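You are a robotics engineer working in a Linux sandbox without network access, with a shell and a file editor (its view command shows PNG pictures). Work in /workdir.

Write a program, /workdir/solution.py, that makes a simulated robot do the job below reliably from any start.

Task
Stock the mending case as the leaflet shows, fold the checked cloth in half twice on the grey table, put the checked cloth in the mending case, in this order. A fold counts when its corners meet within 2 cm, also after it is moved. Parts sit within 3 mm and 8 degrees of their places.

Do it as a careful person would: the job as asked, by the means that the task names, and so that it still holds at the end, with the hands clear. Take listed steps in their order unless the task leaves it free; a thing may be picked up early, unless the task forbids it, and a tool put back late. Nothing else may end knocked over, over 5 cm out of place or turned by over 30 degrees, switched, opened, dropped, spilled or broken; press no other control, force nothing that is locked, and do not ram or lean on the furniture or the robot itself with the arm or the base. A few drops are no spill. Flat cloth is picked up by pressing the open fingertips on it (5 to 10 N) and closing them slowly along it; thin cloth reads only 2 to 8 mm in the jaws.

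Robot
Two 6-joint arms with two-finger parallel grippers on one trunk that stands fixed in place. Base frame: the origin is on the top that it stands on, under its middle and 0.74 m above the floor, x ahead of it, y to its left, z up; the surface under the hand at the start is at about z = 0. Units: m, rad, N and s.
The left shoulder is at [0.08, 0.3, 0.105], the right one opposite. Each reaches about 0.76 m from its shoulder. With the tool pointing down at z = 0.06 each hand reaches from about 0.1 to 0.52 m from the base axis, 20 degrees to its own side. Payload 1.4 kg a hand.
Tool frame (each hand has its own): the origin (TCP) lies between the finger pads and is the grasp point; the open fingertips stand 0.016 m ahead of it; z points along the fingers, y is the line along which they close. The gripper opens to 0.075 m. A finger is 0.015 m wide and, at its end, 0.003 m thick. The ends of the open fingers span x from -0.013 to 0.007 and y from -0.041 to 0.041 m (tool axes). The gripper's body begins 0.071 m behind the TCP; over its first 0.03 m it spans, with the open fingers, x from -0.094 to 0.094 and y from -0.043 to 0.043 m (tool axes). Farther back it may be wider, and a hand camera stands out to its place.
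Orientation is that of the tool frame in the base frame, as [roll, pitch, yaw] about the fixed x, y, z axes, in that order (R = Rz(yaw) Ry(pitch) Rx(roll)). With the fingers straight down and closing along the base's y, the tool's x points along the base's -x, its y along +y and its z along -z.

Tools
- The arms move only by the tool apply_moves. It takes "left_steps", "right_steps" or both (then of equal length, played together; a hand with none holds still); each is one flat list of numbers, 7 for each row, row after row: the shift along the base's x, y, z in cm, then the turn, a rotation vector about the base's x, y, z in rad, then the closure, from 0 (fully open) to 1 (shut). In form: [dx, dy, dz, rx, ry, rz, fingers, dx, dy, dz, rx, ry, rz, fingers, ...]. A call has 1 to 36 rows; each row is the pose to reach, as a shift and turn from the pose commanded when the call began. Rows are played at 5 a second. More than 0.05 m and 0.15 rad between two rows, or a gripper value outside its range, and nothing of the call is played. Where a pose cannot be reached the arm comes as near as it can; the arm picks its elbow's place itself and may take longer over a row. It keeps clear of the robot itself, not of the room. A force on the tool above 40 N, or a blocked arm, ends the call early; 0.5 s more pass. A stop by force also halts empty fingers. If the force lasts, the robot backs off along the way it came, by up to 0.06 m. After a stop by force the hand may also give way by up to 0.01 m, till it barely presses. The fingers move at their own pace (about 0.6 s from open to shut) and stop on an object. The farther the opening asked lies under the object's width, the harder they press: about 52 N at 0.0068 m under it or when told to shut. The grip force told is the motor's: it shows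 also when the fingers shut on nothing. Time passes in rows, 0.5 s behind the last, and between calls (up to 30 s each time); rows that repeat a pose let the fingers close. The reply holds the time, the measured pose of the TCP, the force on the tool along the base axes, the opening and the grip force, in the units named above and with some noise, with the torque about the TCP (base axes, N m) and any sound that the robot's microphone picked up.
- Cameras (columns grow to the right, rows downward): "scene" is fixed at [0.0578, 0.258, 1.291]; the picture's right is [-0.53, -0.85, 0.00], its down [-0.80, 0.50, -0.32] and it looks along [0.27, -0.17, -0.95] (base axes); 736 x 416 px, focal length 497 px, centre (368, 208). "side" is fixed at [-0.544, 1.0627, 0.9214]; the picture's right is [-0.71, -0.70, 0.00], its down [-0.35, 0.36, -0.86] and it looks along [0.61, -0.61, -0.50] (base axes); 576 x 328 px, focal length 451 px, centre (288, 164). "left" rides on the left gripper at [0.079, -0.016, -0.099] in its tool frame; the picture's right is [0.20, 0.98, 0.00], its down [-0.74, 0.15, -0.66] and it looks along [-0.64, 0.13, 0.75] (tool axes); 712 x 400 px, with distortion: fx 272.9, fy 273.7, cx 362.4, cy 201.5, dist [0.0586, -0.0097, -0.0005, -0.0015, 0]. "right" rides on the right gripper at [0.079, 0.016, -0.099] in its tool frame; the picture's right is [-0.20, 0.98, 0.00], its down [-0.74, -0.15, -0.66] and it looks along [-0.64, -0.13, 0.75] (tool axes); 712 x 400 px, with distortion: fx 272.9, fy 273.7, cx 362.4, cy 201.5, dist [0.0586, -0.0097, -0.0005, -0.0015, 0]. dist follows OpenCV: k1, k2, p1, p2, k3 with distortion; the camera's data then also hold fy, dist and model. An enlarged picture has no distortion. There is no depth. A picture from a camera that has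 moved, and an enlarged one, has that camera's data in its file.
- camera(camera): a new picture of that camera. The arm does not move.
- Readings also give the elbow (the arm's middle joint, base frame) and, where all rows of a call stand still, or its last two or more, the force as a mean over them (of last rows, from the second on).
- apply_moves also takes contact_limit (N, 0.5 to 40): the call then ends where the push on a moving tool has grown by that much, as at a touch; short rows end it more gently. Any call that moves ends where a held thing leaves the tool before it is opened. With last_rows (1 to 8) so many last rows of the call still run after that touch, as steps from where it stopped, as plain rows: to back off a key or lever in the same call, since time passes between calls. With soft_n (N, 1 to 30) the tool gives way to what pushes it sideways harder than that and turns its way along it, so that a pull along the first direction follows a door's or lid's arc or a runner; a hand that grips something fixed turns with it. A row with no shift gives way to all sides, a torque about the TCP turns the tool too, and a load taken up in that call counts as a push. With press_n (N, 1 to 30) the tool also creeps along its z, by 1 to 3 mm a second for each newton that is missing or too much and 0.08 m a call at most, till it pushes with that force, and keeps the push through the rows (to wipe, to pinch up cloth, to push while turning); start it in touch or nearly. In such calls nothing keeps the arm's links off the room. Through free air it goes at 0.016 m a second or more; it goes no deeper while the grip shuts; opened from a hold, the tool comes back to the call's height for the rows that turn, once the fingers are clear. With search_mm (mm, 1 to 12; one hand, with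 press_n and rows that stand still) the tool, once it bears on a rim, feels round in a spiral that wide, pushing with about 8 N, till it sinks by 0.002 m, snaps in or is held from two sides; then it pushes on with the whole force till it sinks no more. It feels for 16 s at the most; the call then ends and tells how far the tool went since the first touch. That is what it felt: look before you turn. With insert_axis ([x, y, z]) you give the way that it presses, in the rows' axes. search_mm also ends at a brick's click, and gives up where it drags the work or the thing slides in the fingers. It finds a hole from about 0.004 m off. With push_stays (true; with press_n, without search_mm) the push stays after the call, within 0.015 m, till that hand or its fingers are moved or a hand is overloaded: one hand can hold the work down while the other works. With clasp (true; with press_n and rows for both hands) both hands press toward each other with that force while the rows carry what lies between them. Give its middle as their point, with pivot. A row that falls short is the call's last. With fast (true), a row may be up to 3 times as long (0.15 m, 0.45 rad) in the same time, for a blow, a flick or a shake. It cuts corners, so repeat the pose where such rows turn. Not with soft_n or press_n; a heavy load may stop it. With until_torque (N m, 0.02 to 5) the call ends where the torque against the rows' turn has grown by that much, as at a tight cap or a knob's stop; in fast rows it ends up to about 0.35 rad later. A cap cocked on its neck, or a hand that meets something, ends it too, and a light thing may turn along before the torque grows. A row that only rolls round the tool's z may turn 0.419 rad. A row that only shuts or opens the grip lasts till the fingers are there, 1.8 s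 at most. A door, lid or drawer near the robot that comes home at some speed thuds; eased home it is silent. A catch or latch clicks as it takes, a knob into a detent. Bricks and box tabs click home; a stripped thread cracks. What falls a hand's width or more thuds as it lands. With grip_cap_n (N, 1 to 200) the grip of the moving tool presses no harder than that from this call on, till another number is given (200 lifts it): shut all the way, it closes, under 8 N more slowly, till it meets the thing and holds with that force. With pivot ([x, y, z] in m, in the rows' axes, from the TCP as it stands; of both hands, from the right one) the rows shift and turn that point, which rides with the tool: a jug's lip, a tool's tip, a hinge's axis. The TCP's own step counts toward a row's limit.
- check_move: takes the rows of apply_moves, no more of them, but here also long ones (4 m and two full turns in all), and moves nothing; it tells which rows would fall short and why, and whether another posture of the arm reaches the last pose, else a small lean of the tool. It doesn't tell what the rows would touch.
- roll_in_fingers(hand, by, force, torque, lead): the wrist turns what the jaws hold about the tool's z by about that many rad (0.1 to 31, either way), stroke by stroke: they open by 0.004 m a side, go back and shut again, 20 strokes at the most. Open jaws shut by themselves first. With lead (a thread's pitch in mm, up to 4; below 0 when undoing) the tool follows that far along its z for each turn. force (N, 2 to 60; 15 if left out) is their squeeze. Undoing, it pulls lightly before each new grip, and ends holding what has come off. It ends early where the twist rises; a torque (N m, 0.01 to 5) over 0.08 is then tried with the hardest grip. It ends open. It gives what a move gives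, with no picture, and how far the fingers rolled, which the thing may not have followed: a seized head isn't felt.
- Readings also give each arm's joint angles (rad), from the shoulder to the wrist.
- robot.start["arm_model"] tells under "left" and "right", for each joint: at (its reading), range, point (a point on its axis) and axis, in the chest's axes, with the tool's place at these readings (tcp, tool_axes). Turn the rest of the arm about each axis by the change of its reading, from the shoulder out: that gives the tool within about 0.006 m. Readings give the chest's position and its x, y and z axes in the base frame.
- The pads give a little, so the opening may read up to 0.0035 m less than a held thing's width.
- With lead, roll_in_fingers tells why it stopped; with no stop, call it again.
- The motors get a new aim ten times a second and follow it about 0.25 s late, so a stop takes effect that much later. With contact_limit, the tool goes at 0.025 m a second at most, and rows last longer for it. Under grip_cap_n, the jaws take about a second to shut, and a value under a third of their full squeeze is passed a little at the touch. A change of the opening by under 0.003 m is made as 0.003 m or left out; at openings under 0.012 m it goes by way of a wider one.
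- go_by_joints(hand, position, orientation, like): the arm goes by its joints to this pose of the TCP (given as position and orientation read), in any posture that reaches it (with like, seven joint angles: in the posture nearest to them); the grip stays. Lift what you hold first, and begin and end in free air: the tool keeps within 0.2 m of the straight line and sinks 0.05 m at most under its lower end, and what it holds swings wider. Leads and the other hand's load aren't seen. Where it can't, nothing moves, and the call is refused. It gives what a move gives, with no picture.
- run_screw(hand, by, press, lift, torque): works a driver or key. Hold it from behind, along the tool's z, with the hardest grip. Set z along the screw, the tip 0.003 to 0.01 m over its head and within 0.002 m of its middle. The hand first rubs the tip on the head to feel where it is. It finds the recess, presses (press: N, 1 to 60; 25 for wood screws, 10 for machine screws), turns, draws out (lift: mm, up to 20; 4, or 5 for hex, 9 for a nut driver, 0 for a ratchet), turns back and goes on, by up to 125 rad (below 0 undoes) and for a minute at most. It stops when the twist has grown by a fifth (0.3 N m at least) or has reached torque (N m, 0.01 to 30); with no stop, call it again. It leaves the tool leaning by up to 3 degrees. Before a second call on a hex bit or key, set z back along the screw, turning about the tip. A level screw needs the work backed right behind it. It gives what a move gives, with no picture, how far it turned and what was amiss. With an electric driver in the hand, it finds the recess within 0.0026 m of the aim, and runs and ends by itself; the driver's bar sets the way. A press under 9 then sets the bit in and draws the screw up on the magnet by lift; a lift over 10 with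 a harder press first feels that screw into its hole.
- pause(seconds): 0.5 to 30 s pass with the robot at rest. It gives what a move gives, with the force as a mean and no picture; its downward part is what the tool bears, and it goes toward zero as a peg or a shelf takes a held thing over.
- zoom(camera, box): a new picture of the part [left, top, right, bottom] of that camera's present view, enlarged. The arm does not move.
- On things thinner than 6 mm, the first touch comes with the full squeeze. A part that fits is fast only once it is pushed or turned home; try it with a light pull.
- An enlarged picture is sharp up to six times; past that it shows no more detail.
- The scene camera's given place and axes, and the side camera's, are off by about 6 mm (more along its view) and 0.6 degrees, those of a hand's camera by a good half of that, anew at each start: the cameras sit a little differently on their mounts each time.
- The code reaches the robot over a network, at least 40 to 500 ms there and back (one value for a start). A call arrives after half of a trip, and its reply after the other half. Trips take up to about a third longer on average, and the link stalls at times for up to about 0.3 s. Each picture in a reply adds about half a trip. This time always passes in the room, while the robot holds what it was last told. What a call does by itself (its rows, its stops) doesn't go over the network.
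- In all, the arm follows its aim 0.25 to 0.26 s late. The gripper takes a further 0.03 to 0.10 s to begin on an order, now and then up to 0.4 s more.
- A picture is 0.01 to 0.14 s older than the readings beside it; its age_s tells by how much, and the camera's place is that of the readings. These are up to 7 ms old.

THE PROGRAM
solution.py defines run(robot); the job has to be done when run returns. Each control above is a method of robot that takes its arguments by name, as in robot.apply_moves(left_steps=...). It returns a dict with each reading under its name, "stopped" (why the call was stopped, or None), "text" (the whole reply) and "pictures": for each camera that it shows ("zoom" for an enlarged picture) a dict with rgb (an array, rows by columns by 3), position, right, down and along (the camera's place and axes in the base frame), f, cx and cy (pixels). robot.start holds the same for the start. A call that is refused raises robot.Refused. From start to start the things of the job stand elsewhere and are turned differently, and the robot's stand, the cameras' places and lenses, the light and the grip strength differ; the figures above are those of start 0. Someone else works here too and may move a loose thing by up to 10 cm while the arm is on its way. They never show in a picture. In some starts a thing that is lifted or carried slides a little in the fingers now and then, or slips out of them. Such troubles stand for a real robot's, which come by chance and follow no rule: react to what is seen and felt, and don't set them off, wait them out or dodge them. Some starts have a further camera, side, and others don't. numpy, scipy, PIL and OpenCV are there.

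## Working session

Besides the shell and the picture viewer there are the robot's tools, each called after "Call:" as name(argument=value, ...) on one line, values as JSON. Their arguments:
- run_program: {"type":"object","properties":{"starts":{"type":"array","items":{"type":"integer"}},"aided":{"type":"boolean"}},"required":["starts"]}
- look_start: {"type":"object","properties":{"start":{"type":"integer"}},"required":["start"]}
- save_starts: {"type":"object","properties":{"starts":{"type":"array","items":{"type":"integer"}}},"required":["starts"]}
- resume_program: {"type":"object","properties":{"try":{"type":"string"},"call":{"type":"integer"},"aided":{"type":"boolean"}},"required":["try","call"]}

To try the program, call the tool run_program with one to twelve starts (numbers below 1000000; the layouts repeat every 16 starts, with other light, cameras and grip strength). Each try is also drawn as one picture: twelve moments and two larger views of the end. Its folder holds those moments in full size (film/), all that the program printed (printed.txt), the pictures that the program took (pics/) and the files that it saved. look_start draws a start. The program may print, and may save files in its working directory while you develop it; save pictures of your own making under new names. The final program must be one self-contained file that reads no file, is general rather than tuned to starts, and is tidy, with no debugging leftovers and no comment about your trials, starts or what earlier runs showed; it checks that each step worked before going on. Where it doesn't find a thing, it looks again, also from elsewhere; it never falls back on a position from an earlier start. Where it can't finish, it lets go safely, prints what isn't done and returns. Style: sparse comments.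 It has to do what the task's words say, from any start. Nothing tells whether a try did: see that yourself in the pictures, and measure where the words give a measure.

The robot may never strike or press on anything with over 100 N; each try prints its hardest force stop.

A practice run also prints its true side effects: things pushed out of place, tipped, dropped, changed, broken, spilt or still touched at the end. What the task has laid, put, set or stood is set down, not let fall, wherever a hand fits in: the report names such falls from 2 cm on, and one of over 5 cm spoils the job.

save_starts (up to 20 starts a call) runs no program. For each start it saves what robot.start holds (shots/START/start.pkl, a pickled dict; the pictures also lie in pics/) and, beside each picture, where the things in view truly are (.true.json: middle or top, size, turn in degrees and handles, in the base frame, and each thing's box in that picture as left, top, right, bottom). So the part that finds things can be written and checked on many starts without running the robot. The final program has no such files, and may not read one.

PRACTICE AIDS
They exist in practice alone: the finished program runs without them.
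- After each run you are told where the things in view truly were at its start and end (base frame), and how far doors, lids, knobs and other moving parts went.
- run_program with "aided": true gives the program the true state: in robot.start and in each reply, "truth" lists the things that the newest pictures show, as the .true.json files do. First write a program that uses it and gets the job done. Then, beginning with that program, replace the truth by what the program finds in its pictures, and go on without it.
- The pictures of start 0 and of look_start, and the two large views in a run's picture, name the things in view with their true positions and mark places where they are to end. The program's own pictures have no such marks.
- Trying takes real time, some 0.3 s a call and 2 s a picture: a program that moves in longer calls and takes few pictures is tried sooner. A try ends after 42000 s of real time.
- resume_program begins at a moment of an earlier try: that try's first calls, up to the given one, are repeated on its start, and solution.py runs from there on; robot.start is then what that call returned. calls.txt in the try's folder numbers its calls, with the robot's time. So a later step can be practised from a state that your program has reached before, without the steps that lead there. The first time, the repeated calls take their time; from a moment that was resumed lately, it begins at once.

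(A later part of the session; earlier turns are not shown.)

Call:
run_program(starts=[1], aided=true)

```text
start 1: the program ran to its end; ended at 1 s after 8 calls; force stops 0; side effects: none; picture: runs/002_start1/film.png
truly, at the start (base frame, m): cotton spool middle [0.13, -0.549, 0.017], turned 121.0 degrees; cotton spool middle [0.202, -0.575, 0.017], turned -163.0 degrees; cotton spool middle [0.37, -0.457, 0.017], turned -91.0 degrees; cotton spool middle [0.022, -0.419, 0.017], turned 75.0 degrees; cotton spool middle [0.473, -0.537, 0.017], turned 107.0 degrees; pin pot middle [0.28, -0.479, 0.013], turned 41.0 degrees; thimble middle [0.557, -0.437, 0.011], turned 62.0 degrees; needle tube middle [0.431, -0.588, 0.031], turned 64.0 degrees; tape measure middle [0.617, -0.387, 0.008], turned 70.0 degrees; checked cloth middle [0.334, 0.078, 0.001], its own corners [[0.124, 0.201, 0.002], [0.21, -0.121, 0.001], [0.533, -0.041, 0.001], [0.446, 0.281, 0.001]], 100% lying open; grey table top [0.298, -0.07, 0.0], turned -90.0 degrees; mending case top [0.391, -0.292, 0.005], turned -90.0 degrees; mending case middle [0.348, -0.292, 0.017], turned -90.0 degrees; mending kit leaflet middle [0.614, 0.014, 0.143], turned -91.0 degrees
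truly, at the end (base frame, m): cotton spool middle [0.13, -0.549, 0.017], turned 121.0 degrees; cotton spool middle [0.202, -0.575, 0.017], turned -163.0 degrees; cotton spool middle [0.37, -0.457, 0.017], turned -91.0 degrees; cotton spool middle [0.022, -0.419, 0.017], turned 75.0 degrees; cotton spool middle [0.473, -0.537, 0.017], turned 107.0 degrees; pin pot middle [0.28, -0.479, 0.013], turned 41.0 degrees; thimble middle [0.557, -0.437, 0.011], turned 62.0 degrees; needle tube middle [0.431, -0.588, 0.031], turned 64.0 degrees; tape measure middle [0.617, -0.387, 0.008], turned 70.0 degrees; checked cloth middle [0.334, 0.078, 0.001], its own corners [[0.124, 0.201, 0.002], [0.21, -0.121, 0.001], [0.533, -0.041, 0.001], [0.446, 0.281, 0.001]], 100% lying open; grey table top [0.298, -0.07, 0.0], turned -90.0 degrees; mending case top [0.391, -0.292, 0.005], turned -90.0 degrees; mending case middle [0.348, -0.292, 0.017], turned -90.0 degrees; mending kit leaflet middle [0.614, 0.014, 0.143], turned -91.0 degrees
'cy': 1094.9, 'age_s': 0.099, 'rgb': (416, 736, 3)} None ['stopped', 'text', '7.36 times; it has an f, cx and cy of its own', 'truth', 'pictures']
{'position': array([-0.135 , -0.248 ,  1.2551]), 'right': array([ 0.145 , -0.9894,  0.    ]), 'down': array([-0.9409, -0.1379, -0.3093]), 'along': array([ 0.306 ,  0.0449, -0.951 ]), 'f': 3557.2, 'cx': 504.1, 'cy': 1043.8, 'age_s': 0.113, 'rgb': (416, 736, 3)} None ['stopped', 'text', '7.56 times; it has an f, cx and cy of its own', 'truth', 'pictures']
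{'position': array([-0.135 , -0.248 ,  1.2551]), 'right': array([ 0.145 , -0.9894,  0.    ]), 'down': array([-0.9409, -0.1379, -0.3093]), 'along': array([ 0.306 ,  0.0449, -0.951 ]), 'f': 3146.7, 'cx': 120.4, 'cy': 127.7, 'age_s': 0.093, 'rgb': (416, 736, 3)} None ['stopped', 'text', '6.69 times; it has an f, cx and cy of its own', 'truth', 'pictures']
{'position': array([-0.135 , -0.248 ,  1.2551]), 'right': array([ 0.145 , -0.9894,  0.    ]), 'down': array([-0.9409, -0.1379, -0.3093]), 'along': array([ 0.306 ,  0.0449, -0.951 ]), 'f': 1504.9, 'cx': 9.6, 'cy': 377.6, 'age_s': 0.107, 'rgb': (416, 736, 3)} None ['stopped', 'text', '3.20 times; it has an f, cx and cy of its own', 'truth', 'pictures']
3.20 times; it has an f, cx and cy of its own
clock: 1.3
left_position: [0.3959, 0.2936, 0.1381]
left_orientation: [-3.128, -0.01, -3.141]
left_contact_force: [-4.8, -0.4, -3.9]
left_torque: [0.03, -0.05, -0.05]
left_finger_gap: 0.0749
left_finger_force: 0.0
left_joint angles: [0.01, 0.44, 0.0, 1.236, 1.477, 1.557, 0.01]
left_elbow: [0.1919, 0.2993, 0.3438]
right_position: [0.1607, -0.5414, 0.1242]
right_orientation: [-3.133, -0.007, 3.136]
right_contact_force: [-0.4, 0.7, -0.7]
right_torque: [-0.03, -0.03, -0.02]
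right_finger_gap: 0.0749
right_finger_force: 0.1
right_joint angles: [-1.026, 0.031, 0.0, 1.798, 1.309, 1.581, -1.021]
right_elbow: [0.075, -0.3238, 0.3691]
left joints allow a turn about the tool's z of: [2.094, -2.094]
chest position: [-0.0002, -0.0001, 0.1049]
chest axes: [[1.0, 0.0, 0.0], [0.0, 1.0, 0.0], [0.0, 0.0, 1.0]] ['stopped', 'text', 'clock', 'left_position', 'left_orientation', 'left_contact_force', 'left_torque', 'left_finger_gap', 'left_finger_force', 'left_joint angles', 'left_elbow', 'right_position', 'right_orientation', 'right_contact_force', 'right_torque', 'right_finger_gap', 'right_finger_force', 'right_joint angles', 'right_elbow', "left joints allow a turn about the tool's z of", 'chest position', 'chest axes', 'truth', 'pictures'] []
```

```bash
cd /workdir; ls runs/002_start1 runs/002_start1/*/; cat runs/002_start1/calls.txt; python3 -c "
import cv2,glob,numpy as np
fs=sorted(glob.glob('runs/002_start1/pics/*zoom*.png')); print(fs)
ims=[cv2.imread(f) for f in fs]; print([i.shape for i in ims])
cv2.imwrite('v/a.png',np.vstack([np.hstack(ims[1:3]),np.hstack(ims[3:5])]))
cv2.imwrite('v/b.png',np.vstack([np.hstack(ims[5:7]),np.hstack([ims[0],ims[0]*0])]))
"
```

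```text
runs/002_start1:
calls.txt
film
film.png
pics
printed.txt
solution.py

runs/002_start1/film/:
00_0s.png
01_0s.png
02_0s.png
03_0s.png
04_0s.png
05_0s.png
06_1s.png
07_1s.png
08_1s.png
09_1s.png
10_1s.png
11_1s.png

runs/002_start1/pics/:
000_left.json
000_left.png
000_right.json
000_right.png
000_scene.json
000_scene.png
000_side.json
000_side.png
001_zoom.json
001_zoom.png
002_zoom.json
002_zoom.png
003_zoom.json
003_zoom.png
004_zoom.json
004_zoom.png
005_zoom.json
005_zoom.png
006_zoom.json
006_zoom.png
007_zoom.json
007_zoom.png
1 0.1 s zoom
2 0.1 s zoom
3 0.2 s zoom
4 0.3 s zoom
5 0.4 s zoom
6 0.5 s zoom
7 0.5 s zoom
8 1.3 s apply_moves
['runs/002_start1/pics/001_zoom.png', 'runs/002_start1/pics/002_zoom.png', 'runs/002_start1/pics/003_zoom.png', 'runs/002_start1/pics/004_zoom.png', 'runs/002_start1/pics/005_zoom.png', 'runs/002_start1/pics/006_zoom.png', 'runs/002_start1/pics/007_zoom.png']
[(416, 736, 3), (416, 736, 3), (416, 736, 3), (416, 736, 3), (416, 736, 3), (416, 736, 3), (416, 736, 3)]
```

View /workdir/v/a.png

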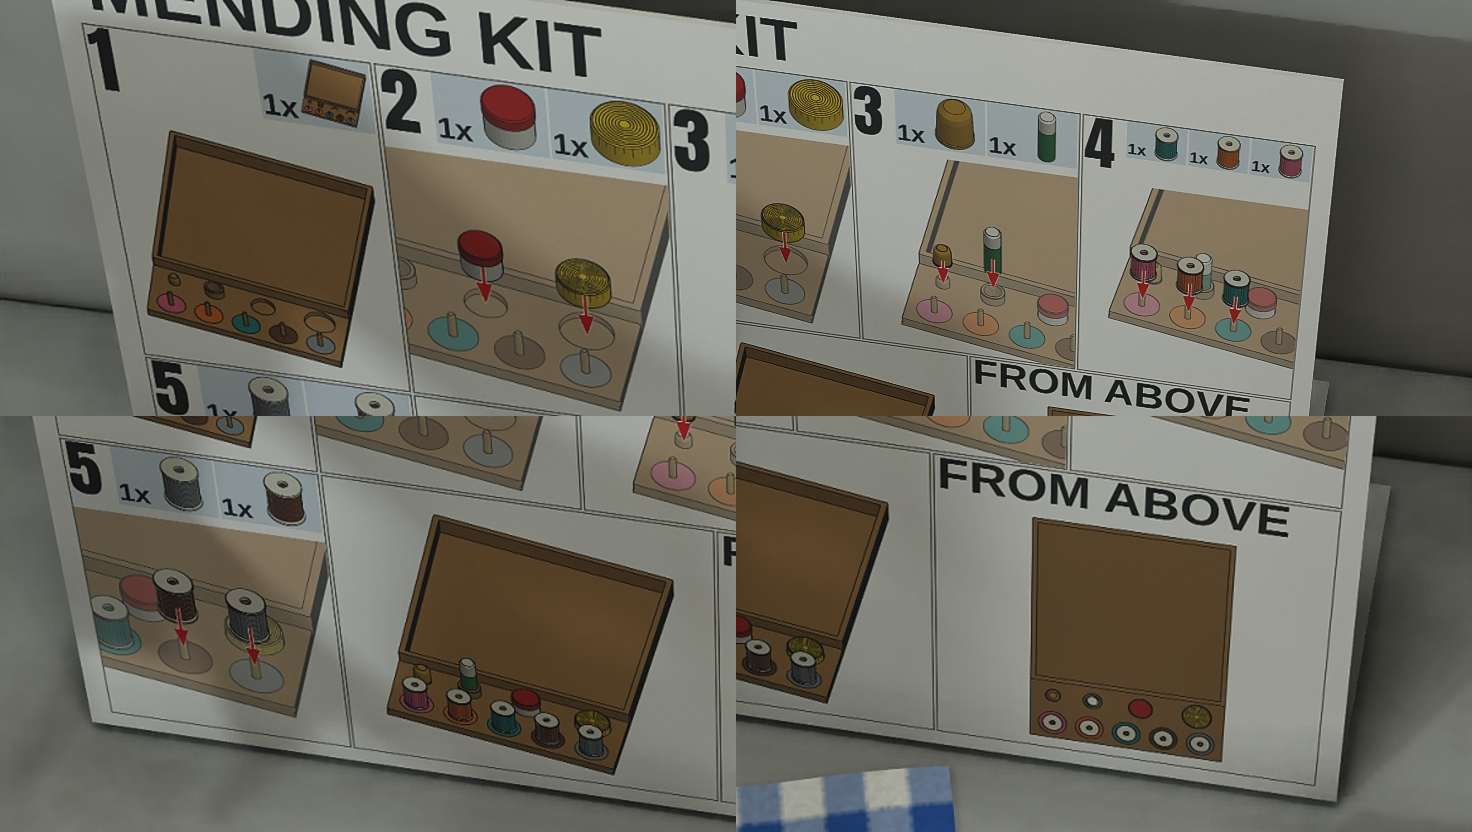

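View /workdir/v/b.png

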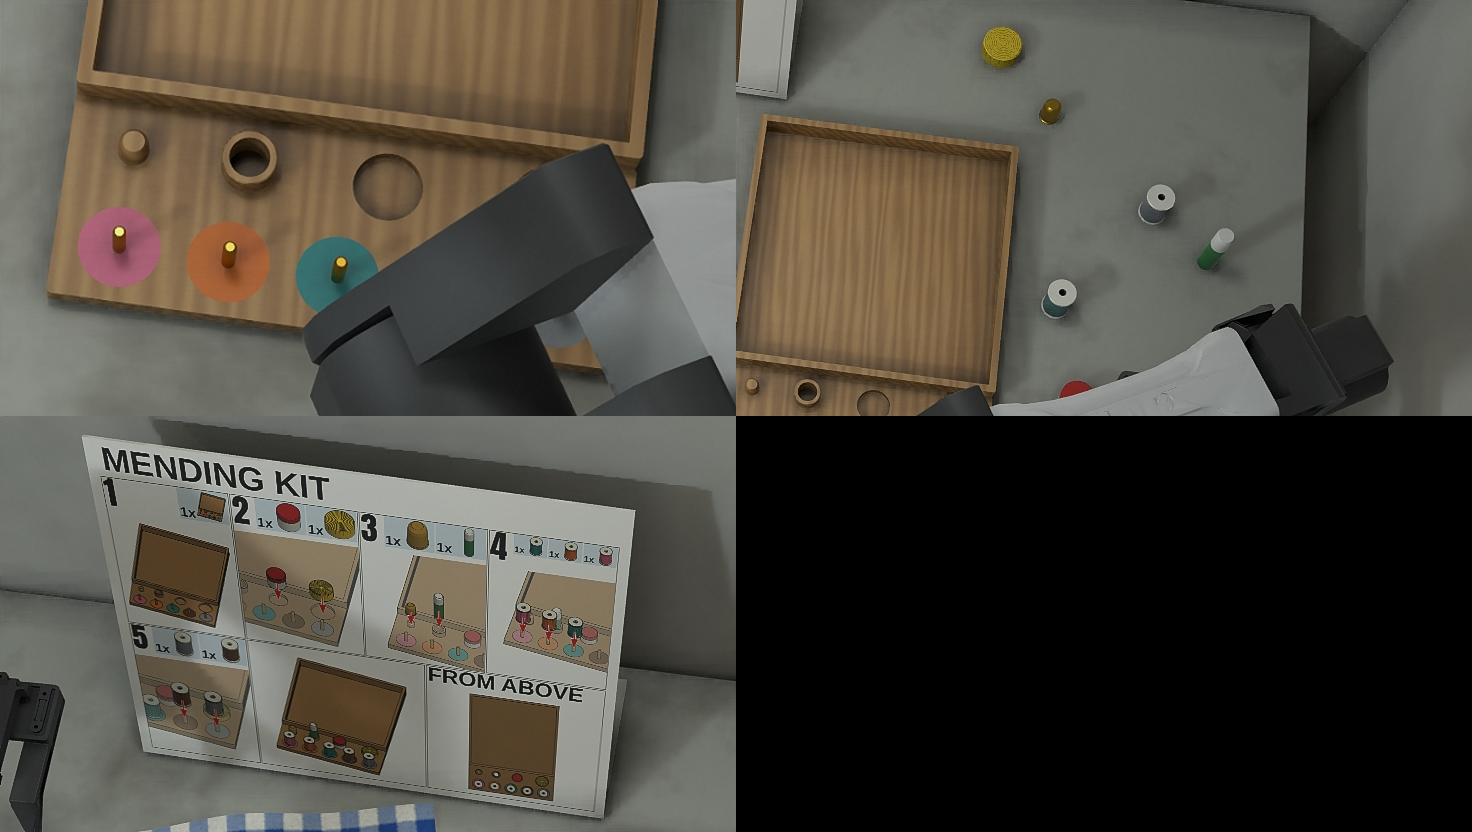

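Call:
save_starts(starts=[16,17,18,19,20,21,22,23,24,25,26,27,28,29,30,31,32,33,34,35])

```text
shots/16: start.pkl, pics/000_scene.true.json, pics/000_right.true.json, pics/000_left.true.json, pics/000_side.true.json
shots/17: start.pkl, pics/000_scene.true.json, pics/000_right.true.json, pics/000_left.true.json, pics/000_side.true.json
shots/18: start.pkl, pics/000_scene.true.json, pics/000_right.true.json, pics/000_left.true.json, pics/000_side.true.json
shots/19: start.pkl, pics/000_scene.true.json, pics/000_right.true.json, pics/000_left.true.json, pics/000_side.true.json
shots/20: start.pkl, pics/000_scene.true.json, pics/000_right.true.json, pics/000_left.true.json, pics/000_side.true.json
shots/21: start.pkl, pics/000_scene.true.json, pics/000_right.true.json, pics/000_left.true.json, pics/000_side.true.json
shots/22: start.pkl, pics/000_scene.true.json, pics/000_right.true.json, pics/000_left.true.json, pics/000_side.true.json
shots/23: start.pkl, pics/000_scene.true.json, pics/000_right.true.json, pics/000_left.true.json, pics/000_side.true.json
shots/24: start.pkl, pics/000_scene.true.json, pics/000_right.true.json, pics/000_left.true.json, pics/000_side.true.json
shots/25: start.pkl, pics/000_scene.true.json, pics/000_right.true.json, pics/000_left.true.json, pics/000_side.true.json
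shots/26: start.pkl, pics/000_scene.true.json, pics/000_right.true.json, pics/000_left.true.json, pics/000_side.true.json
shots/27: start.pkl, pics/000_scene.true.json, pics/000_right.true.json, pics/000_left.true.json, pics/000_side.true.json
shots/28: start.pkl, pics/000_scene.true.json, pics/000_right.true.json, pics/000_left.true.json, pics/000_side.true.json
shots/29: start.pkl, pics/000_scene.true.json, pics/000_right.true.json, pics/000_left.true.json, pics/000_side.true.json
shots/30: start.pkl, pics/000_scene.true.json, pics/000_right.true.json, pics/000_left.true.json, pics/000_side.true.json
shots/31: start.pkl, pics/000_scene.true.json, pics/000_right.true.json, pics/000_left.true.json, pics/000_side.true.json
shots/32: start.pkl, pics/000_scene.true.json, pics/000_right.true.json, pics/000_left.true.json, pics/000_side.true.json
shots/33: start.pkl, pics/000_scene.true.json, pics/000_right.true.json, pics/000_left.true.json, pics/000_side.true.json
shots/34: start.pkl, pics/000_scene.true.json, pics/000_right.true.json, pics/000_left.true.json, pics/000_side.true.json
shots/35: start.pkl, pics/000_scene.true.json, pics/000_right.true.json, pics/000_left.true.json, pics/000_side.true.json
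```

```bash
cd /workdir; python3 -c "
import pickle,json,glob,numpy as np
from scipy.spatial.transform import Rotation as Ro
np.set_printoptions(precision=4,suppress=True,linewidth=200)
for i in [0,16,32,1,17,33,2,18,34]:
    d=pickle.load(open(f'shots/{i}/start.pkl','rb'))
    T={}
    for f in glob.glob(f'shots/{i}/pics/*.true.json'):
        for t in json.load(open(f))['things']:
            T[(t['name'],tuple(t.get('centre',t.get('top'))))]=t
    print(i,[(n[:3],c[:2]) for (n,c),t in sorted(T.items()) if n[:3] in ('che','pin','men','thi')], d['right_position'])
for i in range(36):
    d=pickle.load(open(f'shots/{i}/start.pkl','rb'))
    p=d['pictures']
    print(i,p['scene']['position'],p['scene']['f'],p['scene']['rgb'].shape[:2],p['scene'].get('dist'),p['side']['position'] if 'side' in p else None,p['right']['f'],p['right']['rgb'].shape[:2],p['right'].get('dist'),p['right'].get('model'))
for side in ('left','right'):
  Z=[]
  for i in range(36):
    m=pickle.load(open(f'shots/{i}/start.pkl','rb'))['arm_model'][side]
    P=np.array(m['point']);A=np.array(m['axis']);t=np.array(m['tcp']);R=np.array(m['tool_axes']).T
    q0=[0,0,0,np.pi/2,np.pi/2,np.pi/2,0]
    for j in range(7):
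        if j==2: continue
        r=Ro.from_rotvec(A[j]/np.linalg.norm(A[j])*(q0[j]-m['at'][j])).as_matrix()
        c=P[j].copy()
        P[j+1:]=(P[j+1:]-c)@r.T+c; A[j+1:]=A[j+1:]@r.T; t=r@(t-c)+c; R=r@R
    Z.append(np.vstack([P,A,t,R.T]))
  Z=np.array(Z); print(side); print(np.hstack([Z.mean(0),Z.std(0)]))
"

```

```text
0 [('che', (0.386, 0.232)), ('men', (0.398, -0.142)), ('men', (0.441, -0.142)), ('men', (0.647, 0.203)), ('pin', (0.293, -0.381)), ('thi', (0.333, -0.47))] [0.3963, -0.2944, 0.1212]
16 [('che', (0.386, 0.232)), ('men', (0.398, -0.142)), ('men', (0.441, -0.142)), ('men', (0.647, 0.203)), ('pin', (0.293, -0.381)), ('thi', (0.333, -0.47))] [0.3962, -0.2942, 0.1213]
32 [('che', (0.386, 0.232)), ('men', (0.398, -0.142)), ('men', (0.441, -0.142)), ('men', (0.647, 0.203)), ('pin', (0.293, -0.381)), ('thi', (0.333, -0.47))] [0.3963, -0.2942, 0.1213]
1 [('che', (0.334, 0.078)), ('men', (0.348, -0.292)), ('men', (0.391, -0.292)), ('men', (0.614, 0.014)), ('pin', (0.28, -0.479)), ('thi', (0.557, -0.437))] [0.1606, -0.5414, 0.1242]
17 [('che', (0.334, 0.078)), ('men', (0.348, -0.292)), ('men', (0.391, -0.292)), ('men', (0.614, 0.014)), ('pin', (0.28, -0.479)), ('thi', (0.557, -0.437))] [0.1601, -0.541, 0.1245]
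33 [('che', (0.334, 0.078)), ('men', (0.348, -0.292)), ('men', (0.391, -0.292)), ('men', (0.614, 0.014)), ('pin', (0.28, -0.479)), ('thi', (0.557, -0.437))] [0.1602, -0.5411, 0.1242]
2 [('che', (0.277, -0.04)), ('men', (0.348, -0.392)), ('men', (0.391, -0.392)), ('men', (0.613, -0.023)), ('pin', (0.403, -0.642)), ('thi', (0.24, -0.616))] [0.0674, -0.5713, 0.1239]
18 [('che', (0.277, -0.04)), ('men', (0.348, -0.392)), ('men', (0.391, -0.392)), ('men', (0.613, -0.023)), ('pin', (0.403, -0.642)), ('thi', (0.24, -0.616))] [0.0677, -0.5706, 0.1239]
34 [('che', (0.277, -0.04)), ('men', (0.348, -0.392)), ('men', (0.391, -0.392)), ('men', (0.613, -0.023)), ('pin', (0.403, -0.642)), ('thi', (0.24, -0.616))] [0.0679, -0.5706, 0.1239]
0 [0.0578 0.258  1.291 ] 496.8 (416, 736) None [-0.544   1.0627  0.9214] 272.9 (400, 712) [ 0.0586 -0.0097 -0.0005 -0.0015  0.    ] radial
1 [-0.135  -0.248   1.2551] 470.3 (416, 736) None [-0.149   0.5642  1.0628] 272.9 (400, 712) [ 0.0586 -0.0097 -0.0005 -0.0015  0.    ] radial
2 [ 0.5236 -0.2494  1.322 ] 558.0 (416, 736) None [-0.3671  0.8112  1.1564] 272.9 (400, 712) [ 0.0586 -0.0097 -0.0005 -0.0015  0.    ] radial
3 [0.1592 0.0564 1.312 ] 510.1 (416, 736) None [-0.3717  0.7451  1.1916] 272.9 (400, 712) [ 0.0586 -0.0097 -0.0005 -0.0015  0.    ] radial
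4 [ 0.4073 -0.2752  1.3391] 571.5 (416, 736) None [-0.2264  0.7256  1.3077] 272.9 (400, 712) [ 0.0586 -0.0097 -0.0005 -0.0015  0.    ] radial
5 [-0.1238  0.9455  1.3573] 571.5 (416, 736) None [0.2215 0.3184 1.3255] 272.9 (400, 712) [ 0.0586 -0.0097 -0.0005 -0.0015  0.    ] radial
6 [-0.4368  1.148   0.9373] 571.5 (416, 736) None [-1.0022  1.3411  0.7429] 272.9 (400, 712) [ 0.0586 -0.0097 -0.0005 -0.0015  0.    ] radial
7 [-0.1536 -0.2708  1.2918] 519.6 (416, 736) None [ 0.4968 -0.5045  1.2917] 272.9 (400, 712) [ 0.0586 -0.0097 -0.0005 -0.0015  0.    ] radial
8 [ 0.5018 -0.0605  1.344 ] 461.4 (416, 736) None [-0.4691  1.1209  0.9622] 272.9 (400, 712) [ 0.0586 -0.0097 -0.0005 -0.0015  0.    ] radial
9 [ 0.5315 -0.3559  1.3051] 513.6 (416, 736) None [0.0645 0.0225 1.3052] 272.9 (400, 712) [ 0.0586 -0.0097 -0.0005 -0.0015  0.    ] radial
10 [0.0557 0.7898 1.0113] 474.9 (416, 736) None [ 0.3478 -0.1205  1.3576] 272.9 (400, 712) [ 0.0586 -0.0097 -0.0005 -0.0015  0.    ] radial
11 [-0.0971 -0.3191  1.3132] 445.7 (416, 736) None [ 0.5077 -0.4254  1.3132] 272.9 (400, 712) [ 0.0586 -0.0097 -0.0005 -0.0015  0.    ] radial
12 [0.476  0.4051 1.3007] 475.6 (416, 736) None [-0.3629  1.1057  1.0966] 272.9 (400, 712) [ 0.0586 -0.0097 -0.0005 -0.0015  0.    ] radial
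13 [0.0079 0.2254 1.3057] 537.4 (416, 736) None [-0.3375  0.8345  1.2831] 272.9 (400, 712) [ 0.0586 -0.0097 -0.0005 -0.0015  0.    ] radial
14 [0.309  0.3204 1.3175] 460.7 (416, 736) None [-0.2505  0.9648  1.2613] 272.9 (400, 712) [ 0.0586 -0.0097 -0.0005 -0.0015  0.    ] radial
15 [0.5659 0.8903 0.9957] 517.9 (416, 736) None [-0.2096  1.1144  0.4256] 272.9 (400, 712) [ 0.0586 -0.0097 -0.0005 -0.0015  0.    ] radial
16 [0.064  0.3535 1.2732] 496.0 (416, 736) None [-0.4045  1.0698  1.0518] 272.9 (400, 712) [ 0.0586 -0.0097 -0.0005 -0.0015  0.    ] radial
17 [0.2281 0.0157 1.342 ] 460.2 (416, 736) None [-0.0896  0.6793  0.9986] 272.9 (400, 712) [ 0.0586 -0.0097 -0.0005 -0.0015  0.    ] radial
18 [0.4003 0.7259 1.4064] 571.5 (416, 736) None [-0.3105  0.6061  0.8433] 272.9 (400, 712) [ 0.0586 -0.0097 -0.0005 -0.0015  0.    ] radial
19 [ 0.0134 -0.1618  1.3085] 557.7 (416, 736) None [-0.1337  0.4015  1.1017] 272.9 (400, 712) [ 0.0586 -0.0097 -0.0005 -0.0015  0.    ] radial
20 [ 0.5576 -0.1251  1.3161] 398.9 (416, 736) None [-0.1732  0.5047  1.0312] 272.9 (400, 712) [ 0.0586 -0.0097 -0.0005 -0.0015  0.    ] radial
21 [-0.0789  0.8459  0.982 ] 554.7 (416, 736) None [0.0424 0.2821 1.3031] 272.9 (400, 712) [ 0.0586 -0.0097 -0.0005 -0.0015  0.    ] radial
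22 [0.2505 0.3183 1.3163] 472.6 (416, 736) None [-0.312   0.8005  0.8344] 272.9 (400, 712) [ 0.0586 -0.0097 -0.0005 -0.0015  0.    ] radial
23 [-0.0593 -0.1985  1.3253] 561.5 (416, 736) None [-0.2008  0.5924  0.9767] 272.9 (400, 712) [ 0.0586 -0.0097 -0.0005 -0.0015  0.    ] radial
24 [0.0856 0.2814 1.3268] 487.1 (416, 736) None [-0.4037  0.9763  0.4169] 272.9 (400, 712) [ 0.0586 -0.0097 -0.0005 -0.0015  0.    ] radial
25 [-0.0013  0.052   1.2834] 559.7 (416, 736) None [0.0239 0.8387 0.7802] 272.9 (400, 712) [ 0.0586 -0.0097 -0.0005 -0.0015  0.    ] radial
26 [-0.0247  0.3152  1.2663] 506.8 (416, 736) None [0.1067 1.0634 1.2523] 272.9 (400, 712) [ 0.0586 -0.0097 -0.0005 -0.0015  0.    ] radial
27 [-0.0228 -0.1297  1.3412] 499.6 (416, 736) None [-0.5564  0.7982  1.0864] 272.9 (400, 712) [ 0.0586 -0.0097 -0.0005 -0.0015  0.    ] radial
28 [0.0372 0.1496 1.3225] 537.8 (416, 736) None [-0.1671  0.8452  0.9425] 272.9 (400, 712) [ 0.0586 -0.0097 -0.0005 -0.0015  0.    ] radial
29 [ 0.4912 -0.4035  1.2941] 477.1 (416, 736) None [-0.1487  0.5026  1.1455] 272.9 (400, 712) [ 0.0586 -0.0097 -0.0005 -0.0015  0.    ] radial
30 [0.0815 0.3743 1.2754] 565.3 (416, 736) None [-0.3585  0.8831  1.2605] 272.9 (400, 712) [ 0.0586 -0.0097 -0.0005 -0.0015  0.    ] radial
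31 [-0.3687  0.7789  0.8399] 503.1 (416, 736) None [-1.1186  1.5413  1.4891] 272.9 (400, 712) [ 0.0586 -0.0097 -0.0005 -0.0015  0.    ] radial
32 [0.2776 0.0192 1.3371] 474.8 (416, 736) None [-0.2674  0.7426  1.3953] 272.9 (400, 712) [ 0.0586 -0.0097 -0.0005 -0.0015  0.    ] radial
33 [-0.135  -0.2134  1.2603] 484.1 (416, 736) None [0.0666 0.8628 0.857 ] 272.9 (400, 712) [ 0.0586 -0.0097 -0.0005 -0.0015  0.    ] radial
34 [ 0.3584 -0.1954  1.3477] 571.5 (416, 736) None [-0.3654  0.7955  1.1727] 272.9 (400, 712) [ 0.0586 -0.0097 -0.0005 -0.0015  0.    ] radial
35 [ 0.1614 -0.2202  1.3336] 496.0 (416, 736) None [-0.1245  0.531   1.0138] 272.9 (400, 712) [ 0.0586 -0.0097 -0.0005 -0.0015  0.    ] radial
left
[[ 0.06    0.3    -0.0409  0.      0.      0.    ]
 [ 0.08    0.3    -0.      0.      0.      0.    ]
 [ 0.08    0.3    -0.      0.      0.      0.    ]
 [ 0.08    0.3     0.264   0.      0.      0.    ]
 [ 0.325   0.3     0.324   0.      0.      0.    ]
 [ 0.3645  0.3     0.25    0.      0.      0.    ]
 [ 0.325   0.3     0.2147  0.      0.      0.    ]
 [ 0.      0.     -1.      0.      0.      0.    ]
 [ 0.      1.      0.      0.0001  0.      0.    ]
 [ 0.      0.      0.      0.      0.      0.    ]
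 [ 0.      1.      0.      0.0001  0.      0.    ]
 [ 0.      1.      0.      0.0001  0.      0.    ]
 [ 1.     -0.     -0.      0.      0.0001  0.0001]
 [ 0.      0.      1.      0.0001  0.0001  0.    ]
 [ 0.281   0.3     0.0837  0.      0.      0.    ]
 [-1.      0.      0.      0.      0.0001  0.0001]
 [ 0.      1.     -0.      0.0001  0.      0.    ]
 [-0.     -0.     -1.      0.0001  0.0001  0.    ]]
right
[[ 0.06   -0.3    -0.0409  0.      0.      0.    ]
 [ 0.08   -0.3    -0.      0.      0.      0.    ]
 [ 0.08   -0.3    -0.      0.      0.      0.    ]
 [ 0.08   -0.3     0.264   0.      0.      0.    ]
 [ 0.325  -0.3     0.324   0.      0.      0.    ]
 [ 0.3645 -0.3     0.25    0.      0.      0.    ]
 [ 0.325  -0.3     0.2147  0.      0.      0.    ]
 [ 0.      0.      1.      0.      0.      0.    ]
 [-0.      1.      0.      0.0001  0.      0.    ]
 [ 0.      0.      0.      0.      0.      0.    ]
 [-0.      1.     -0.      0.0001  0.      0.    ]
 [-0.      1.     -0.      0.0001  0.      0.    ]
 [-1.     -0.     -0.      0.      0.0001  0.0001]
 [ 0.      0.     -1.      0.0001  0.0001  0.    ]
 [ 0.281  -0.3     0.0837  0.      0.      0.    ]
 [-1.     -0.     -0.      0.      0.0001  0.0001]
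 [-0.      1.      0.      0.0001  0.      0.0001]
 [ 0.      0.     -1.      0.0001  0.0001  0.    ]]
```

```bash
cd /workdir; mkdir -p src; cat > src/kin.py <<'E'
import numpy as np
import cv2
from scipy.spatial.transform import Rotation as Ro
PI=np.pi
BASE={'left':np.array([.06,.3,.105]),'right':np.array([.06,-.3,.105])}
DOWN=np.diag([-1.,1.,-1.])
def rx(a): c,s=np.cos(a),np.sin(a); return np.array([[1,0,0],[0,c,-s],[0,s,c]])
def ry(a): c,s=np.cos(a),np.sin(a); return np.array([[c,0,s],[0,1,0],[-s,0,c]])
def rz(a): c,s=np.cos(a),np.sin(a); return np.array([[c,-s,0],[s,c,0],[0,0,1]])
def rot(v): return Ro.from_rotvec(v).as_matrix()
def rotvec(R): return Ro.from_matrix(R).as_rotvec()
def canon(hand,j):
    s=1 if hand=='right' else -1
    return np.array([s*j[0],j[1],j[3]-PI/2,j[4]-PI/2,s*(j[5]-PI/2),s*j[6]])
def fk(hand,q):
    R=rz(q[0]); p=BASE[hand]+R@[.02,0,0]
    R=R@ry(q[1]); p=p+R@[0,0,.264]
    R=R@ry(q[2]); p=p+R@[.245,0,.06]
    R=R@ry(q[3]); p=p+R@[0,0,-.074]
    R=R@rx(-q[4])@rz(-q[5])@DOWN
    return p+R@[.044,0,.1663],R
LO=np.array([-2.583,-1.536,.035-PI/2,-1.536-PI/2,.035-PI/2,-2.059]);HI=np.array([2.583,2.059,3.054-PI/2,1.536-PI/2,3.107-PI/2,2.059])
def ik(hand,p,R):
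    W=p-R@[.044,0,.1663]-BASE[hand]
    q1=np.arctan2(W[1],W[0])
    th,a,b=Ro.from_matrix(rz(-q1)@R@DOWN).as_euler('YXZ')
    x=np.hypot(W[0],W[1])-.02+.074*np.sin(th); z=W[2]+.074*np.cos(th)
    L2=np.hypot(.245,.06); d=np.hypot(x,z)
    c=(d*d-.264**2-L2**2)/(2*.264*L2)
    if abs(c)>1: return None
    e=np.arccos(c)
    q2=np.arctan2(x,z)-np.arctan2(L2*np.sin(e),.264+L2*np.cos(e))
    q3=e-np.arctan2(.245,.06)
    return np.array([q1,q2,q3,th-q2-q3,-a,-b])
def ok(hand,p,R,m=0):
    q=ik(hand,np.array(p),R)
    return q is not None and (q>LO+m).all() and (q<HI-m).all()
def tool(yaw,tilt=0): return rz(yaw)@ry(-tilt)@DOWN
E
cat > src/e1.py <<'E'
import pickle,time
def run(robot):
    log=[]
    def rec(tag,r,**k):
        r=dict(r); r['pictures']={n:{a:b for a,b in p.items() if a!='rgb'} for n,p in r['pictures'].items()}
        log.append((tag,r,k)); pickle.dump(log,open('log.pkl','wb')); return r
    rec('start',robot.start)
    print(robot.check_move(right_steps=[0,0,20,0,0,0,0])['text'])
    print(robot.check_move(right_steps=[0,0,1,0,0,0,0])['text'])
    print(robot.check_move(right_steps=[-5,20,-5,0,0,0,0])['text'])
    C=np.array([.228,-.292,0.01])
    rng=np.random.default_rng(1)
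    p=np.array([.3,-.3,.13]);R=tool(0,0.1)
    r=rec('go',robot.go_by_joints(hand='right',position=list(p),orientation=list(Ro.from_matrix(R).as_euler('xyz'))),p=p,R=R)
    print(r['text'])
    def move(p2,R2,g=0):
        nonlocal p,R
        d=p2-p; w=rotvec(R2@R.T)
        n=int(max(np.linalg.norm(d)/.03,np.linalg.norm(w)/.12))+2
        rows=[]
        for i in range(1,n+1): rows+=list(d*100*i/n)+list(w*i/n)+[g]
        t=time.time()
        r=rec('move',robot.apply_moves(right_steps=[float(x) for x in rows]),p=p2,R=R2)
        p,R=p2,R2
        print(n,round(time.time()-t,2),r['clock'],r['stopped'],np.round((np.array(r['right_position'])-p)*1000,1),np.round(np.degrees(rotvec(Ro.from_euler('xyz',r['right_orientation']).as_matrix()@R.T)),1),r['right_contact_force'])
    k=0
    while k<36:
        yaw=rng.uniform(-1.7,1.7) if k>12 else rng.uniform(-.5,.5); tilt=rng.uniform(-.35,.25)
        R2=tool(yaw,tilt)@rx(rng.uniform(-.2,.2))
        d=rng.uniform(.2,.3)
        cam=C+[0,rng.uniform(-.06,.06),0]-R2@np.array([-.35,-.1,.93])*d
        p2=cam-R2@[.079,.016,-.099]
        if p2[2]<.075 or not ok('right',p2,R2,.05) or np.hypot(*(cam-BASE['right'])[:2])<.12: continue
        k+=1
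        move(p2,R2)
        t=time.time()
        rec('pic',robot.camera(camera='right'))
        if k%4==1: rec('zoom',robot.zoom(camera='right',box=[178,20,534,220]))
    move(np.array([.3,-.55,.13]),tool(-.8,.1))
    rec('pic',robot.camera(camera='right'))
    rec('zoom',robot.zoom(camera='right',box=[0,0,712,400]))
    rec('zoom',robot.zoom(camera='scene',box=[345,185,465,250]))
    rec('zoom',robot.zoom(camera='scene',box=[345,120,465,250]))
    move(np.array([.3,-.55,.13]),tool(-.8,.1),1)
    rec('pic',robot.camera(camera='right'))
    rec('pic',robot.camera(camera='side'))
    rec('pic',robot.camera(camera='scene'))
E
cat src/kin.py src/e1.py > solution.py
python3 -c "
import sys; sys.path.insert(0,'src')
from kin import *
import pickle
np.set_printoptions(precision=4,suppress=True)
for i in range(4):
    d=pickle.load(open(f'shots/{i}/start.pkl','rb'))
    for h in ('left','right'):
        q=canon(h,d[h+'_joint angles']); p,R=fk(h,q)
        print(p-d[h+'_position'],rotvec(R@Ro.from_euler('xyz',d[h+'_orientation']).as_matrix().T),ik(h,p,R)-q)
"
```

```text
[0.0001 0.0001 0.    ] [ 0.0009 -0.0025  0.0004] [ 0.  0. -0.  0.  0.  0.]
[ 0.     -0.0002  0.0001] [0.0009 0.0005 0.0006] [ 0.  0. -0.  0.  0.  0.]
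[-0.0001  0.0001 -0.0001] [-0.0001  0.0005 -0.0006] [ 0. -0.  0. -0. -0.  0.]
[-0.0003  0.0002  0.0001] [0.0002 0.0018 0.0005] [-0.  0. -0.  0. -0.  0.]
[ 0.0002  0.     -0.    ] [ 0.0011  0.0005 -0.0026] [-0. -0.  0. -0. -0. -0.]
[-0.0001 -0.0003  0.0004] [-0.0032  0.0005 -0.0003] [ 0. -0.  0. -0.  0.  0.]
[-0.0005  0.     -0.0003] [-0.0001  0.0025  0.0004] [ 0. -0.  0. -0.  0.  0.]
[-0.      0.     -0.0001] [ 0.0005  0.0006 -0.0002] [ 0.  0. -0.  0.  0.  0.]
```

Call:
run_program(starts=[1], aided=true)

```text
start 1: the program ran to its end; ended at 101 s after 94 calls; force stops 0; side effects: none; picture: runs/004_start1/film.png
truly, at the start (base frame, m): cotton spool middle [0.13, -0.549, 0.017], turned 121.0 degrees; cotton spool middle [0.202, -0.575, 0.017], turned -163.0 degrees; cotton spool middle [0.37, -0.457, 0.017], turned -91.0 degrees; cotton spool middle [0.022, -0.419, 0.017], turned 75.0 degrees; cotton spool middle [0.473, -0.537, 0.017], turned 107.0 degrees; pin pot middle [0.28, -0.479, 0.013], turned 41.0 degrees; thimble middle [0.557, -0.437, 0.011], turned 62.0 degrees; needle tube middle [0.431, -0.588, 0.031], turned 64.0 degrees; tape measure middle [0.617, -0.387, 0.008], turned 70.0 degrees; checked cloth middle [0.334, 0.078, 0.001], its own corners [[0.124, 0.201, 0.002], [0.21, -0.121, 0.001], [0.533, -0.041, 0.001], [0.446, 0.281, 0.001]], 100% lying open; grey table top [0.298, -0.07, 0.0], turned -90.0 degrees; mending case top [0.391, -0.292, 0.005], turned -90.0 degrees; mending case middle [0.348, -0.292, 0.017], turned -90.0 degrees; mending kit leaflet middle [0.614, 0.014, 0.143], turned -91.0 degrees
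truly, at the end (base frame, m): cotton spool middle [0.13, -0.549, 0.017], turned 121.0 degrees; cotton spool middle [0.202, -0.575, 0.017], turned -163.0 degrees; cotton spool middle [0.37, -0.457, 0.017], turned -91.0 degrees; cotton spool middle [0.022, -0.419, 0.017], turned 75.0 degrees; cotton spool middle [0.473, -0.537, 0.017], turned 107.0 degrees; pin pot middle [0.28, -0.479, 0.013], turned 41.0 degrees; thimble middle [0.557, -0.437, 0.011], turned 62.0 degrees; needle tube middle [0.431, -0.588, 0.031], turned 64.0 degrees; tape measure middle [0.617, -0.387, 0.008], turned 70.0 degrees; checked cloth middle [0.334, 0.078, 0.001], its own corners [[0.124, 0.201, 0.002], [0.21, -0.121, 0.001], [0.533, -0.041, 0.001], [0.446, 0.281, 0.001]], 100% lying open; grey table top [0.298, -0.07, 0.0], turned -90.0 degrees; mending case top [0.391, -0.292, 0.005], turned -90.0 degrees; mending case middle [0.348, -0.292, 0.017], turned -90.0 degrees; mending kit leaflet middle [0.614, 0.014, 0.143], turned -91.0 degrees
 0.91 4.7 None [ 0.1  1.5 -0. ] [0.7 1.  0. ] [1.8, 0.0, 0.5]
5 1.09 6.3 None [-0.4  1.8 -1.6] [ 0.7 -0.2  0.7] [-2.1, -0.4, -1.0]
6 1.21 8.2 None [-3.9 -4.5  0.3] [-0.7  0.5 -0.5] [-1.9, -1.2, -0.3]
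4 1.02 9.6 None [-0.5 -1.2  3.7] [-0.8 -0.1 -0.2] [2.2, 1.0, 1.2]
4 1.02 11.1 None [-0.6 -3.8 -3.2] [-0.2 -0.1  0.2] [-2.1, -0.9, -1.7]
5 1.28 12.9 None [-0.  -0.2 -0.9] [ 0.5  0.9 -0. ] [3.6, 2.0, 1.3]
5 1.19 14.5 None [-0.4 -1.1  1.2] [-0.8  0.9 -0. ] [2.6, 0.8, 1.6]
4 0.97 15.9 None [ 0.5 -0.5 -1.2] [-0.7 -0.3 -0.1] [-2.6, 0.7, -1.5]
6 1.4 17.9 None [-0.5  1.2 -1.9] [ 0.7 -0.8 -0.2] [-3.9, -1.0, -1.2]
5 1.17 19.6 None [ 1.7 -2.6  1.3] [-0.6  0.5 -0.7] [1.3, 0.0, 0.9]
4 0.89 21.1 None [-0.1 -1.2 -2.8] [-0.7 -0.3 -0. ] [-3.0, 0.1, -1.7]
8 1.42 23.3 None [-0.1  1.6  1.6] [ 0.8 -0.3 -0.8] [-1.7, -1.4, 1.8]
16 2.48 27.2 None [-0.4 -1.4  0. ] [-0.4  0.5  0.2] [2.2, -1.0, 1.7]
4 1.12 28.9 None [ 1.1  1.3 -2.8] [ 0.9  0.4 -0.2] [0.0, -1.0, -2.3]
8 1.39 31.1 None [-6.1  2.8 -0.2] [ 0.6  0.8 -0.4] [-2.3, 1.6, -0.9]
17 2.58 35.1 None [ 4.3 -1.1  0.3] [-0.5 -0.8 -0.7] [0.8, -0.2, -0.3]
16 2.99 39.1 None [-0.1 -0.7 -3.4] [-0.6  0.2  1.1] [-1.3, -0.4, -2.8]
3 0.94 40.4 None [1.1 2.3 0.3] [0.3 0.8 0.4] [3.2, 0.5, 0.9]
19 3.4 44.8 None [ 4.7 -0.5  2.7] [-0.1 -1.  -0.8] [2.1, 0.6, 2.6]
11 2.16 47.8 None [-1.2  3.  -1.6] [ 0.5 -0.4  0.6] [-3.9, -0.1, -2.0]
16 3.06 51.7 None [ 5.2 -0.4  0.3] [ 0.4 -0.7  0.7] [2.0, 0.0, 2.0]
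26 4.5 57.6 None [-1.3 -0.5  0.3] [-0.1  0.5 -0.8] [-0.5, -0.4, -0.7]
25 4.31 63.2 None [ 3.6 -2.3 -0.7] [-1.  -0.4  0.9] [-0.5, -0.3, 0.6]
21 3.81 68.0 None [-2.   0.6  2.1] [ 0.3 -0.1 -0.8] [2.6, 0.4, 1.9]
21 3.84 73.0 None [ 2.6 -0.1 -0.9] [-0.6 -0.4  0.6] [3.3, 0.5, 2.2]
4 1.07 74.4 None [0.2 1.1 0.9] [0.7 0.4 0. ] [1.7, -1.4, 0.5]
18 3.16 78.6 None [-1.7  0.6  0.5] [ 0.3  0.5 -0.6] [3.5, 0.8, 2.0]
6 1.48 80.5 None [3.9 0.9 0.2] [-0.3 -0.7 -0.1] [1.5, 2.0, 0.7]
5 1.41 82.2 None [ 0.3 -2.1 -1.7] [-0.4 -0.6  0.1] [-1.1, -1.2, -0.4]
13 2.58 85.5 None [1.4 2.6 0.3] [0.5 0.2 0.6] [1.4, 1.9, 0.3]
9 1.83 87.9 None [4.4 2.2 0. ] [ 0.5 -0.5  0.7] [2.2, 0.2, 0.7]
5 1.28 89.5 None [ 3.3 -1.8  0.3] [-0.9 -0.6 -0.2] [2.2, 0.2, 1.3]
5 1.21 91.3 None [-0.9  1.2 -2.5] [ 0.6 -0.   0. ] [-2.0, -2.0, -2.1]
6 1.34 93.1 None [-0.9  0.1 -1.2] [-0.4  0.6 -0.4] [1.6, 2.0, 1.9]
6 1.39 95.0 None [ 0.8 -2.  -2.4] [ 0.3 -0.3  0.1] [-1.1, -1.0, -0.3]
13 2.4 98.2 None [0.4 0.7 1.5] [-0.8  0.1 -0.4] [-3.2, 4.9, -3.8]
2 1.12 100.1 None [0.5 0.2 1.4] [-0.7  0.2 -0.2] [0.1, 1.8, -1.2]
```

```bash
cd /workdir; ls runs; d=$(ls -d runs/* | tail -1); ls $d; cat $d/printed.txt
```

```text
002_start1
004_start1
calls.txt
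film
film.png
log.pkl
pics
printed.txt
solution.py
right hand would fall short: row 1 (row 1: joint 4 at its end (1 is at the shoulder); short by 0.145 m and 0.0 rad; no clear posture reaches the last pose from here)
every row is in reach
right hand would fall short: row 1 (row 1: the arm would meet the robot's body; short by 0.052 m and 0.0 rad; no clear posture reaches the last pose from here)
clock: 1.6
left_position: [0.3974, 0.2939, 0.1194]
left_orientation: [-3.128, -0.01, -3.14]
left_contact_force: [0.0, 0.0, -0.1]
left_torque: [-0.01, -0.02, -0.04]
left_finger_gap: 0.0749
left_finger_force: 0.1
left_joint angles: [0.01, 0.44, 0.0, 1.311, 1.401, 1.557, 0.01]
left_elbow: [0.1919, 0.2993, 0.3438]
right_position: [0.3013, -0.2998, 0.1292]
right_orientation: [3.135, 0.096, -3.133]
right_contact_force: [3.5, -0.2, 1.3]
right_torque: [0.02, 0.01, 0.05]
right_finger_gap: 0.0749
right_finger_force: 0.1
right_joint angles: [-0.002, -0.04, 0.0, 1.836, 1.25, 1.564, -0.01]
right_elbow: [0.0701, -0.3, 0.369]
chest position: [-0.0002, -0.0001, 0.1049]
chest axes: [[1.0, 0.0001, 0.0], [-0.0001, 1.0, 0.0], [0.0, 0.0, 1.0]]
5 1.02 3.1 None [ 1.2 -0.3 -0.5] [-0.7 -0.8  0. ] [-1.6, 0.8, -1.2]
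4 0.91 4.7 None [ 0.1  1.5 -0. ] [0.7 1.  0. ] [1.8, 0.0, 0.5]
5 1.09 6.3 None [-0.4  1.8 -1.6] [ 0.7 -0.2  0.7] [-2.1, -0.4, -1.0]
6 1.21 8.2 None [-3.9 -4.5  0.3] [-0.7  0.5 -0.5] [-1.9, -1.2, -0.3]
4 1.02 9.6 None [-0.5 -1.2  3.7] [-0.8 -0.1 -0.2] [2.2, 1.0, 1.2]
4 1.02 11.1 None [-0.6 -3.8 -3.2] [-0.2 -0.1  0.2] [-2.1, -0.9, -1.7]
5 1.28 12.9 None [-0.  -0.2 -0.9] [ 0.5  0.9 -0. ] [3.6, 2.0, 1.3]
5 1.19 14.5 None [-0.4 -1.1  1.2] [-0.8  0.9 -0. ] [2.6, 0.8, 1.6]
4 0.97 15.9 None [ 0.5 -0.5 -1.2] [-0.7 -0.3 -0.1] [-2.6, 0.7, -1.5]
6 1.4 17.9 None [-0.5  1.2 -1.9] [ 0.7 -0.8 -0.2] [-3.9, -1.0, -1.2]
5 1.17 19.6 None [ 1.7 -2.6  1.3] [-0.6  0.5 -0.7] [1.3, 0.0, 0.9]
4 0.89 21.1 None [-0.1 -1.2 -2.8] [-0.7 -0.3 -0. ] [-3.0, 0.1, -1.7]
8 1.42 23.3 None [-0.1  1.6  1.6] [ 0.8 -0.3 -0.8] [-1.7, -1.4, 1.8]
16 2.48 27.2 None [-0.4 -1.4  0. ] [-0.4  0.5  0.2] [2.2, -1.0, 1.7]
4 1.12 28.9 None [ 1.1  1.3 -2.8] [ 0.9  0.4 -0.2] [0.0, -1.0, -2.3]
8 1.39 31.1 None [-6.1  2.8 -0.2] [ 0.6  0.8 -0.4] [-2.3, 1.6, -0.9]
17 2.58 35.1 None [ 4.3 -1.1  0.3] [-0.5 -0.8 -0.7] [0.8, -0.2, -0.3]
16 2.99 39.1 None [-0.1 -0.7 -3.4] [-0.6  0.2  1.1] [-1.3, -0.4, -2.8]
3 0.94 40.4 None [1.1 2.3 0.3] [0.3 0.8 0.4] [3.2, 0.5, 0.9]
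19 3.4 44.8 None [ 4.7 -0.5  2.7] [-0.1 -1.  -0.8] [2.1, 0.6, 2.6]
11 2.16 47.8 None [-1.2  3.  -1.6] [ 0.5 -0.4  0.6] [-3.9, -0.1, -2.0]
16 3.06 51.7 None [ 5.2 -0.4  0.3] [ 0.4 -0.7  0.7] [2.0, 0.0, 2.0]
26 4.5 57.6 None [-1.3 -0.5  0.3] [-0.1  0.5 -0.8] [-0.5, -0.4, -0.7]
25 4.31 63.2 None [ 3.6 -2.3 -0.7] [-1.  -0.4  0.9] [-0.5, -0.3, 0.6]
21 3.81 68.0 None [-2.   0.6  2.1] [ 0.3 -0.1 -0.8] [2.6, 0.4, 1.9]
21 3.84 73.0 None [ 2.6 -0.1 -0.9] [-0.6 -0.4  0.6] [3.3, 0.5, 2.2]
4 1.07 74.4 None [0.2 1.1 0.9] [0.7 0.4 0. ] [1.7, -1.4, 0.5]
18 3.16 78.6 None [-1.7  0.6  0.5] [ 0.3  0.5 -0.6] [3.5, 0.8, 2.0]
6 1.48 80.5 None [3.9 0.9 0.2] [-0.3 -0.7 -0.1] [1.5, 2.0, 0.7]
5 1.41 82.2 None [ 0.3 -2.1 -1.7] [-0.4 -0.6  0.1] [-1.1, -1.2, -0.4]
13 2.58 85.5 None [1.4 2.6 0.3] [0.5 0.2 0.6] [1.4, 1.9, 0.3]
9 1.83 87.9 None [4.4 2.2 0. ] [ 0.5 -0.5  0.7] [2.2, 0.2, 0.7]
5 1.28 89.5 None [ 3.3 -1.8  0.3] [-0.9 -0.6 -0.2] [2.2, 0.2, 1.3]
5 1.21 91.3 None [-0.9  1.2 -2.5] [ 0.6 -0.   0. ] [-2.0, -2.0, -2.1]
6 1.34 93.1 None [-0.9  0.1 -1.2] [-0.4  0.6 -0.4] [1.6, 2.0, 1.9]
6 1.39 95.0 None [ 0.8 -2.  -2.4] [ 0.3 -0.3  0.1] [-1.1, -1.0, -0.3]
13 2.4 98.2 None [0.4 0.7 1.5] [-0.8  0.1 -0.4] [-3.2, 4.9, -3.8]
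2 1.12 100.1 None [0.5 0.2 1.4] [-0.7  0.2 -0.2] [0.1, 1.8, -1.2]
```

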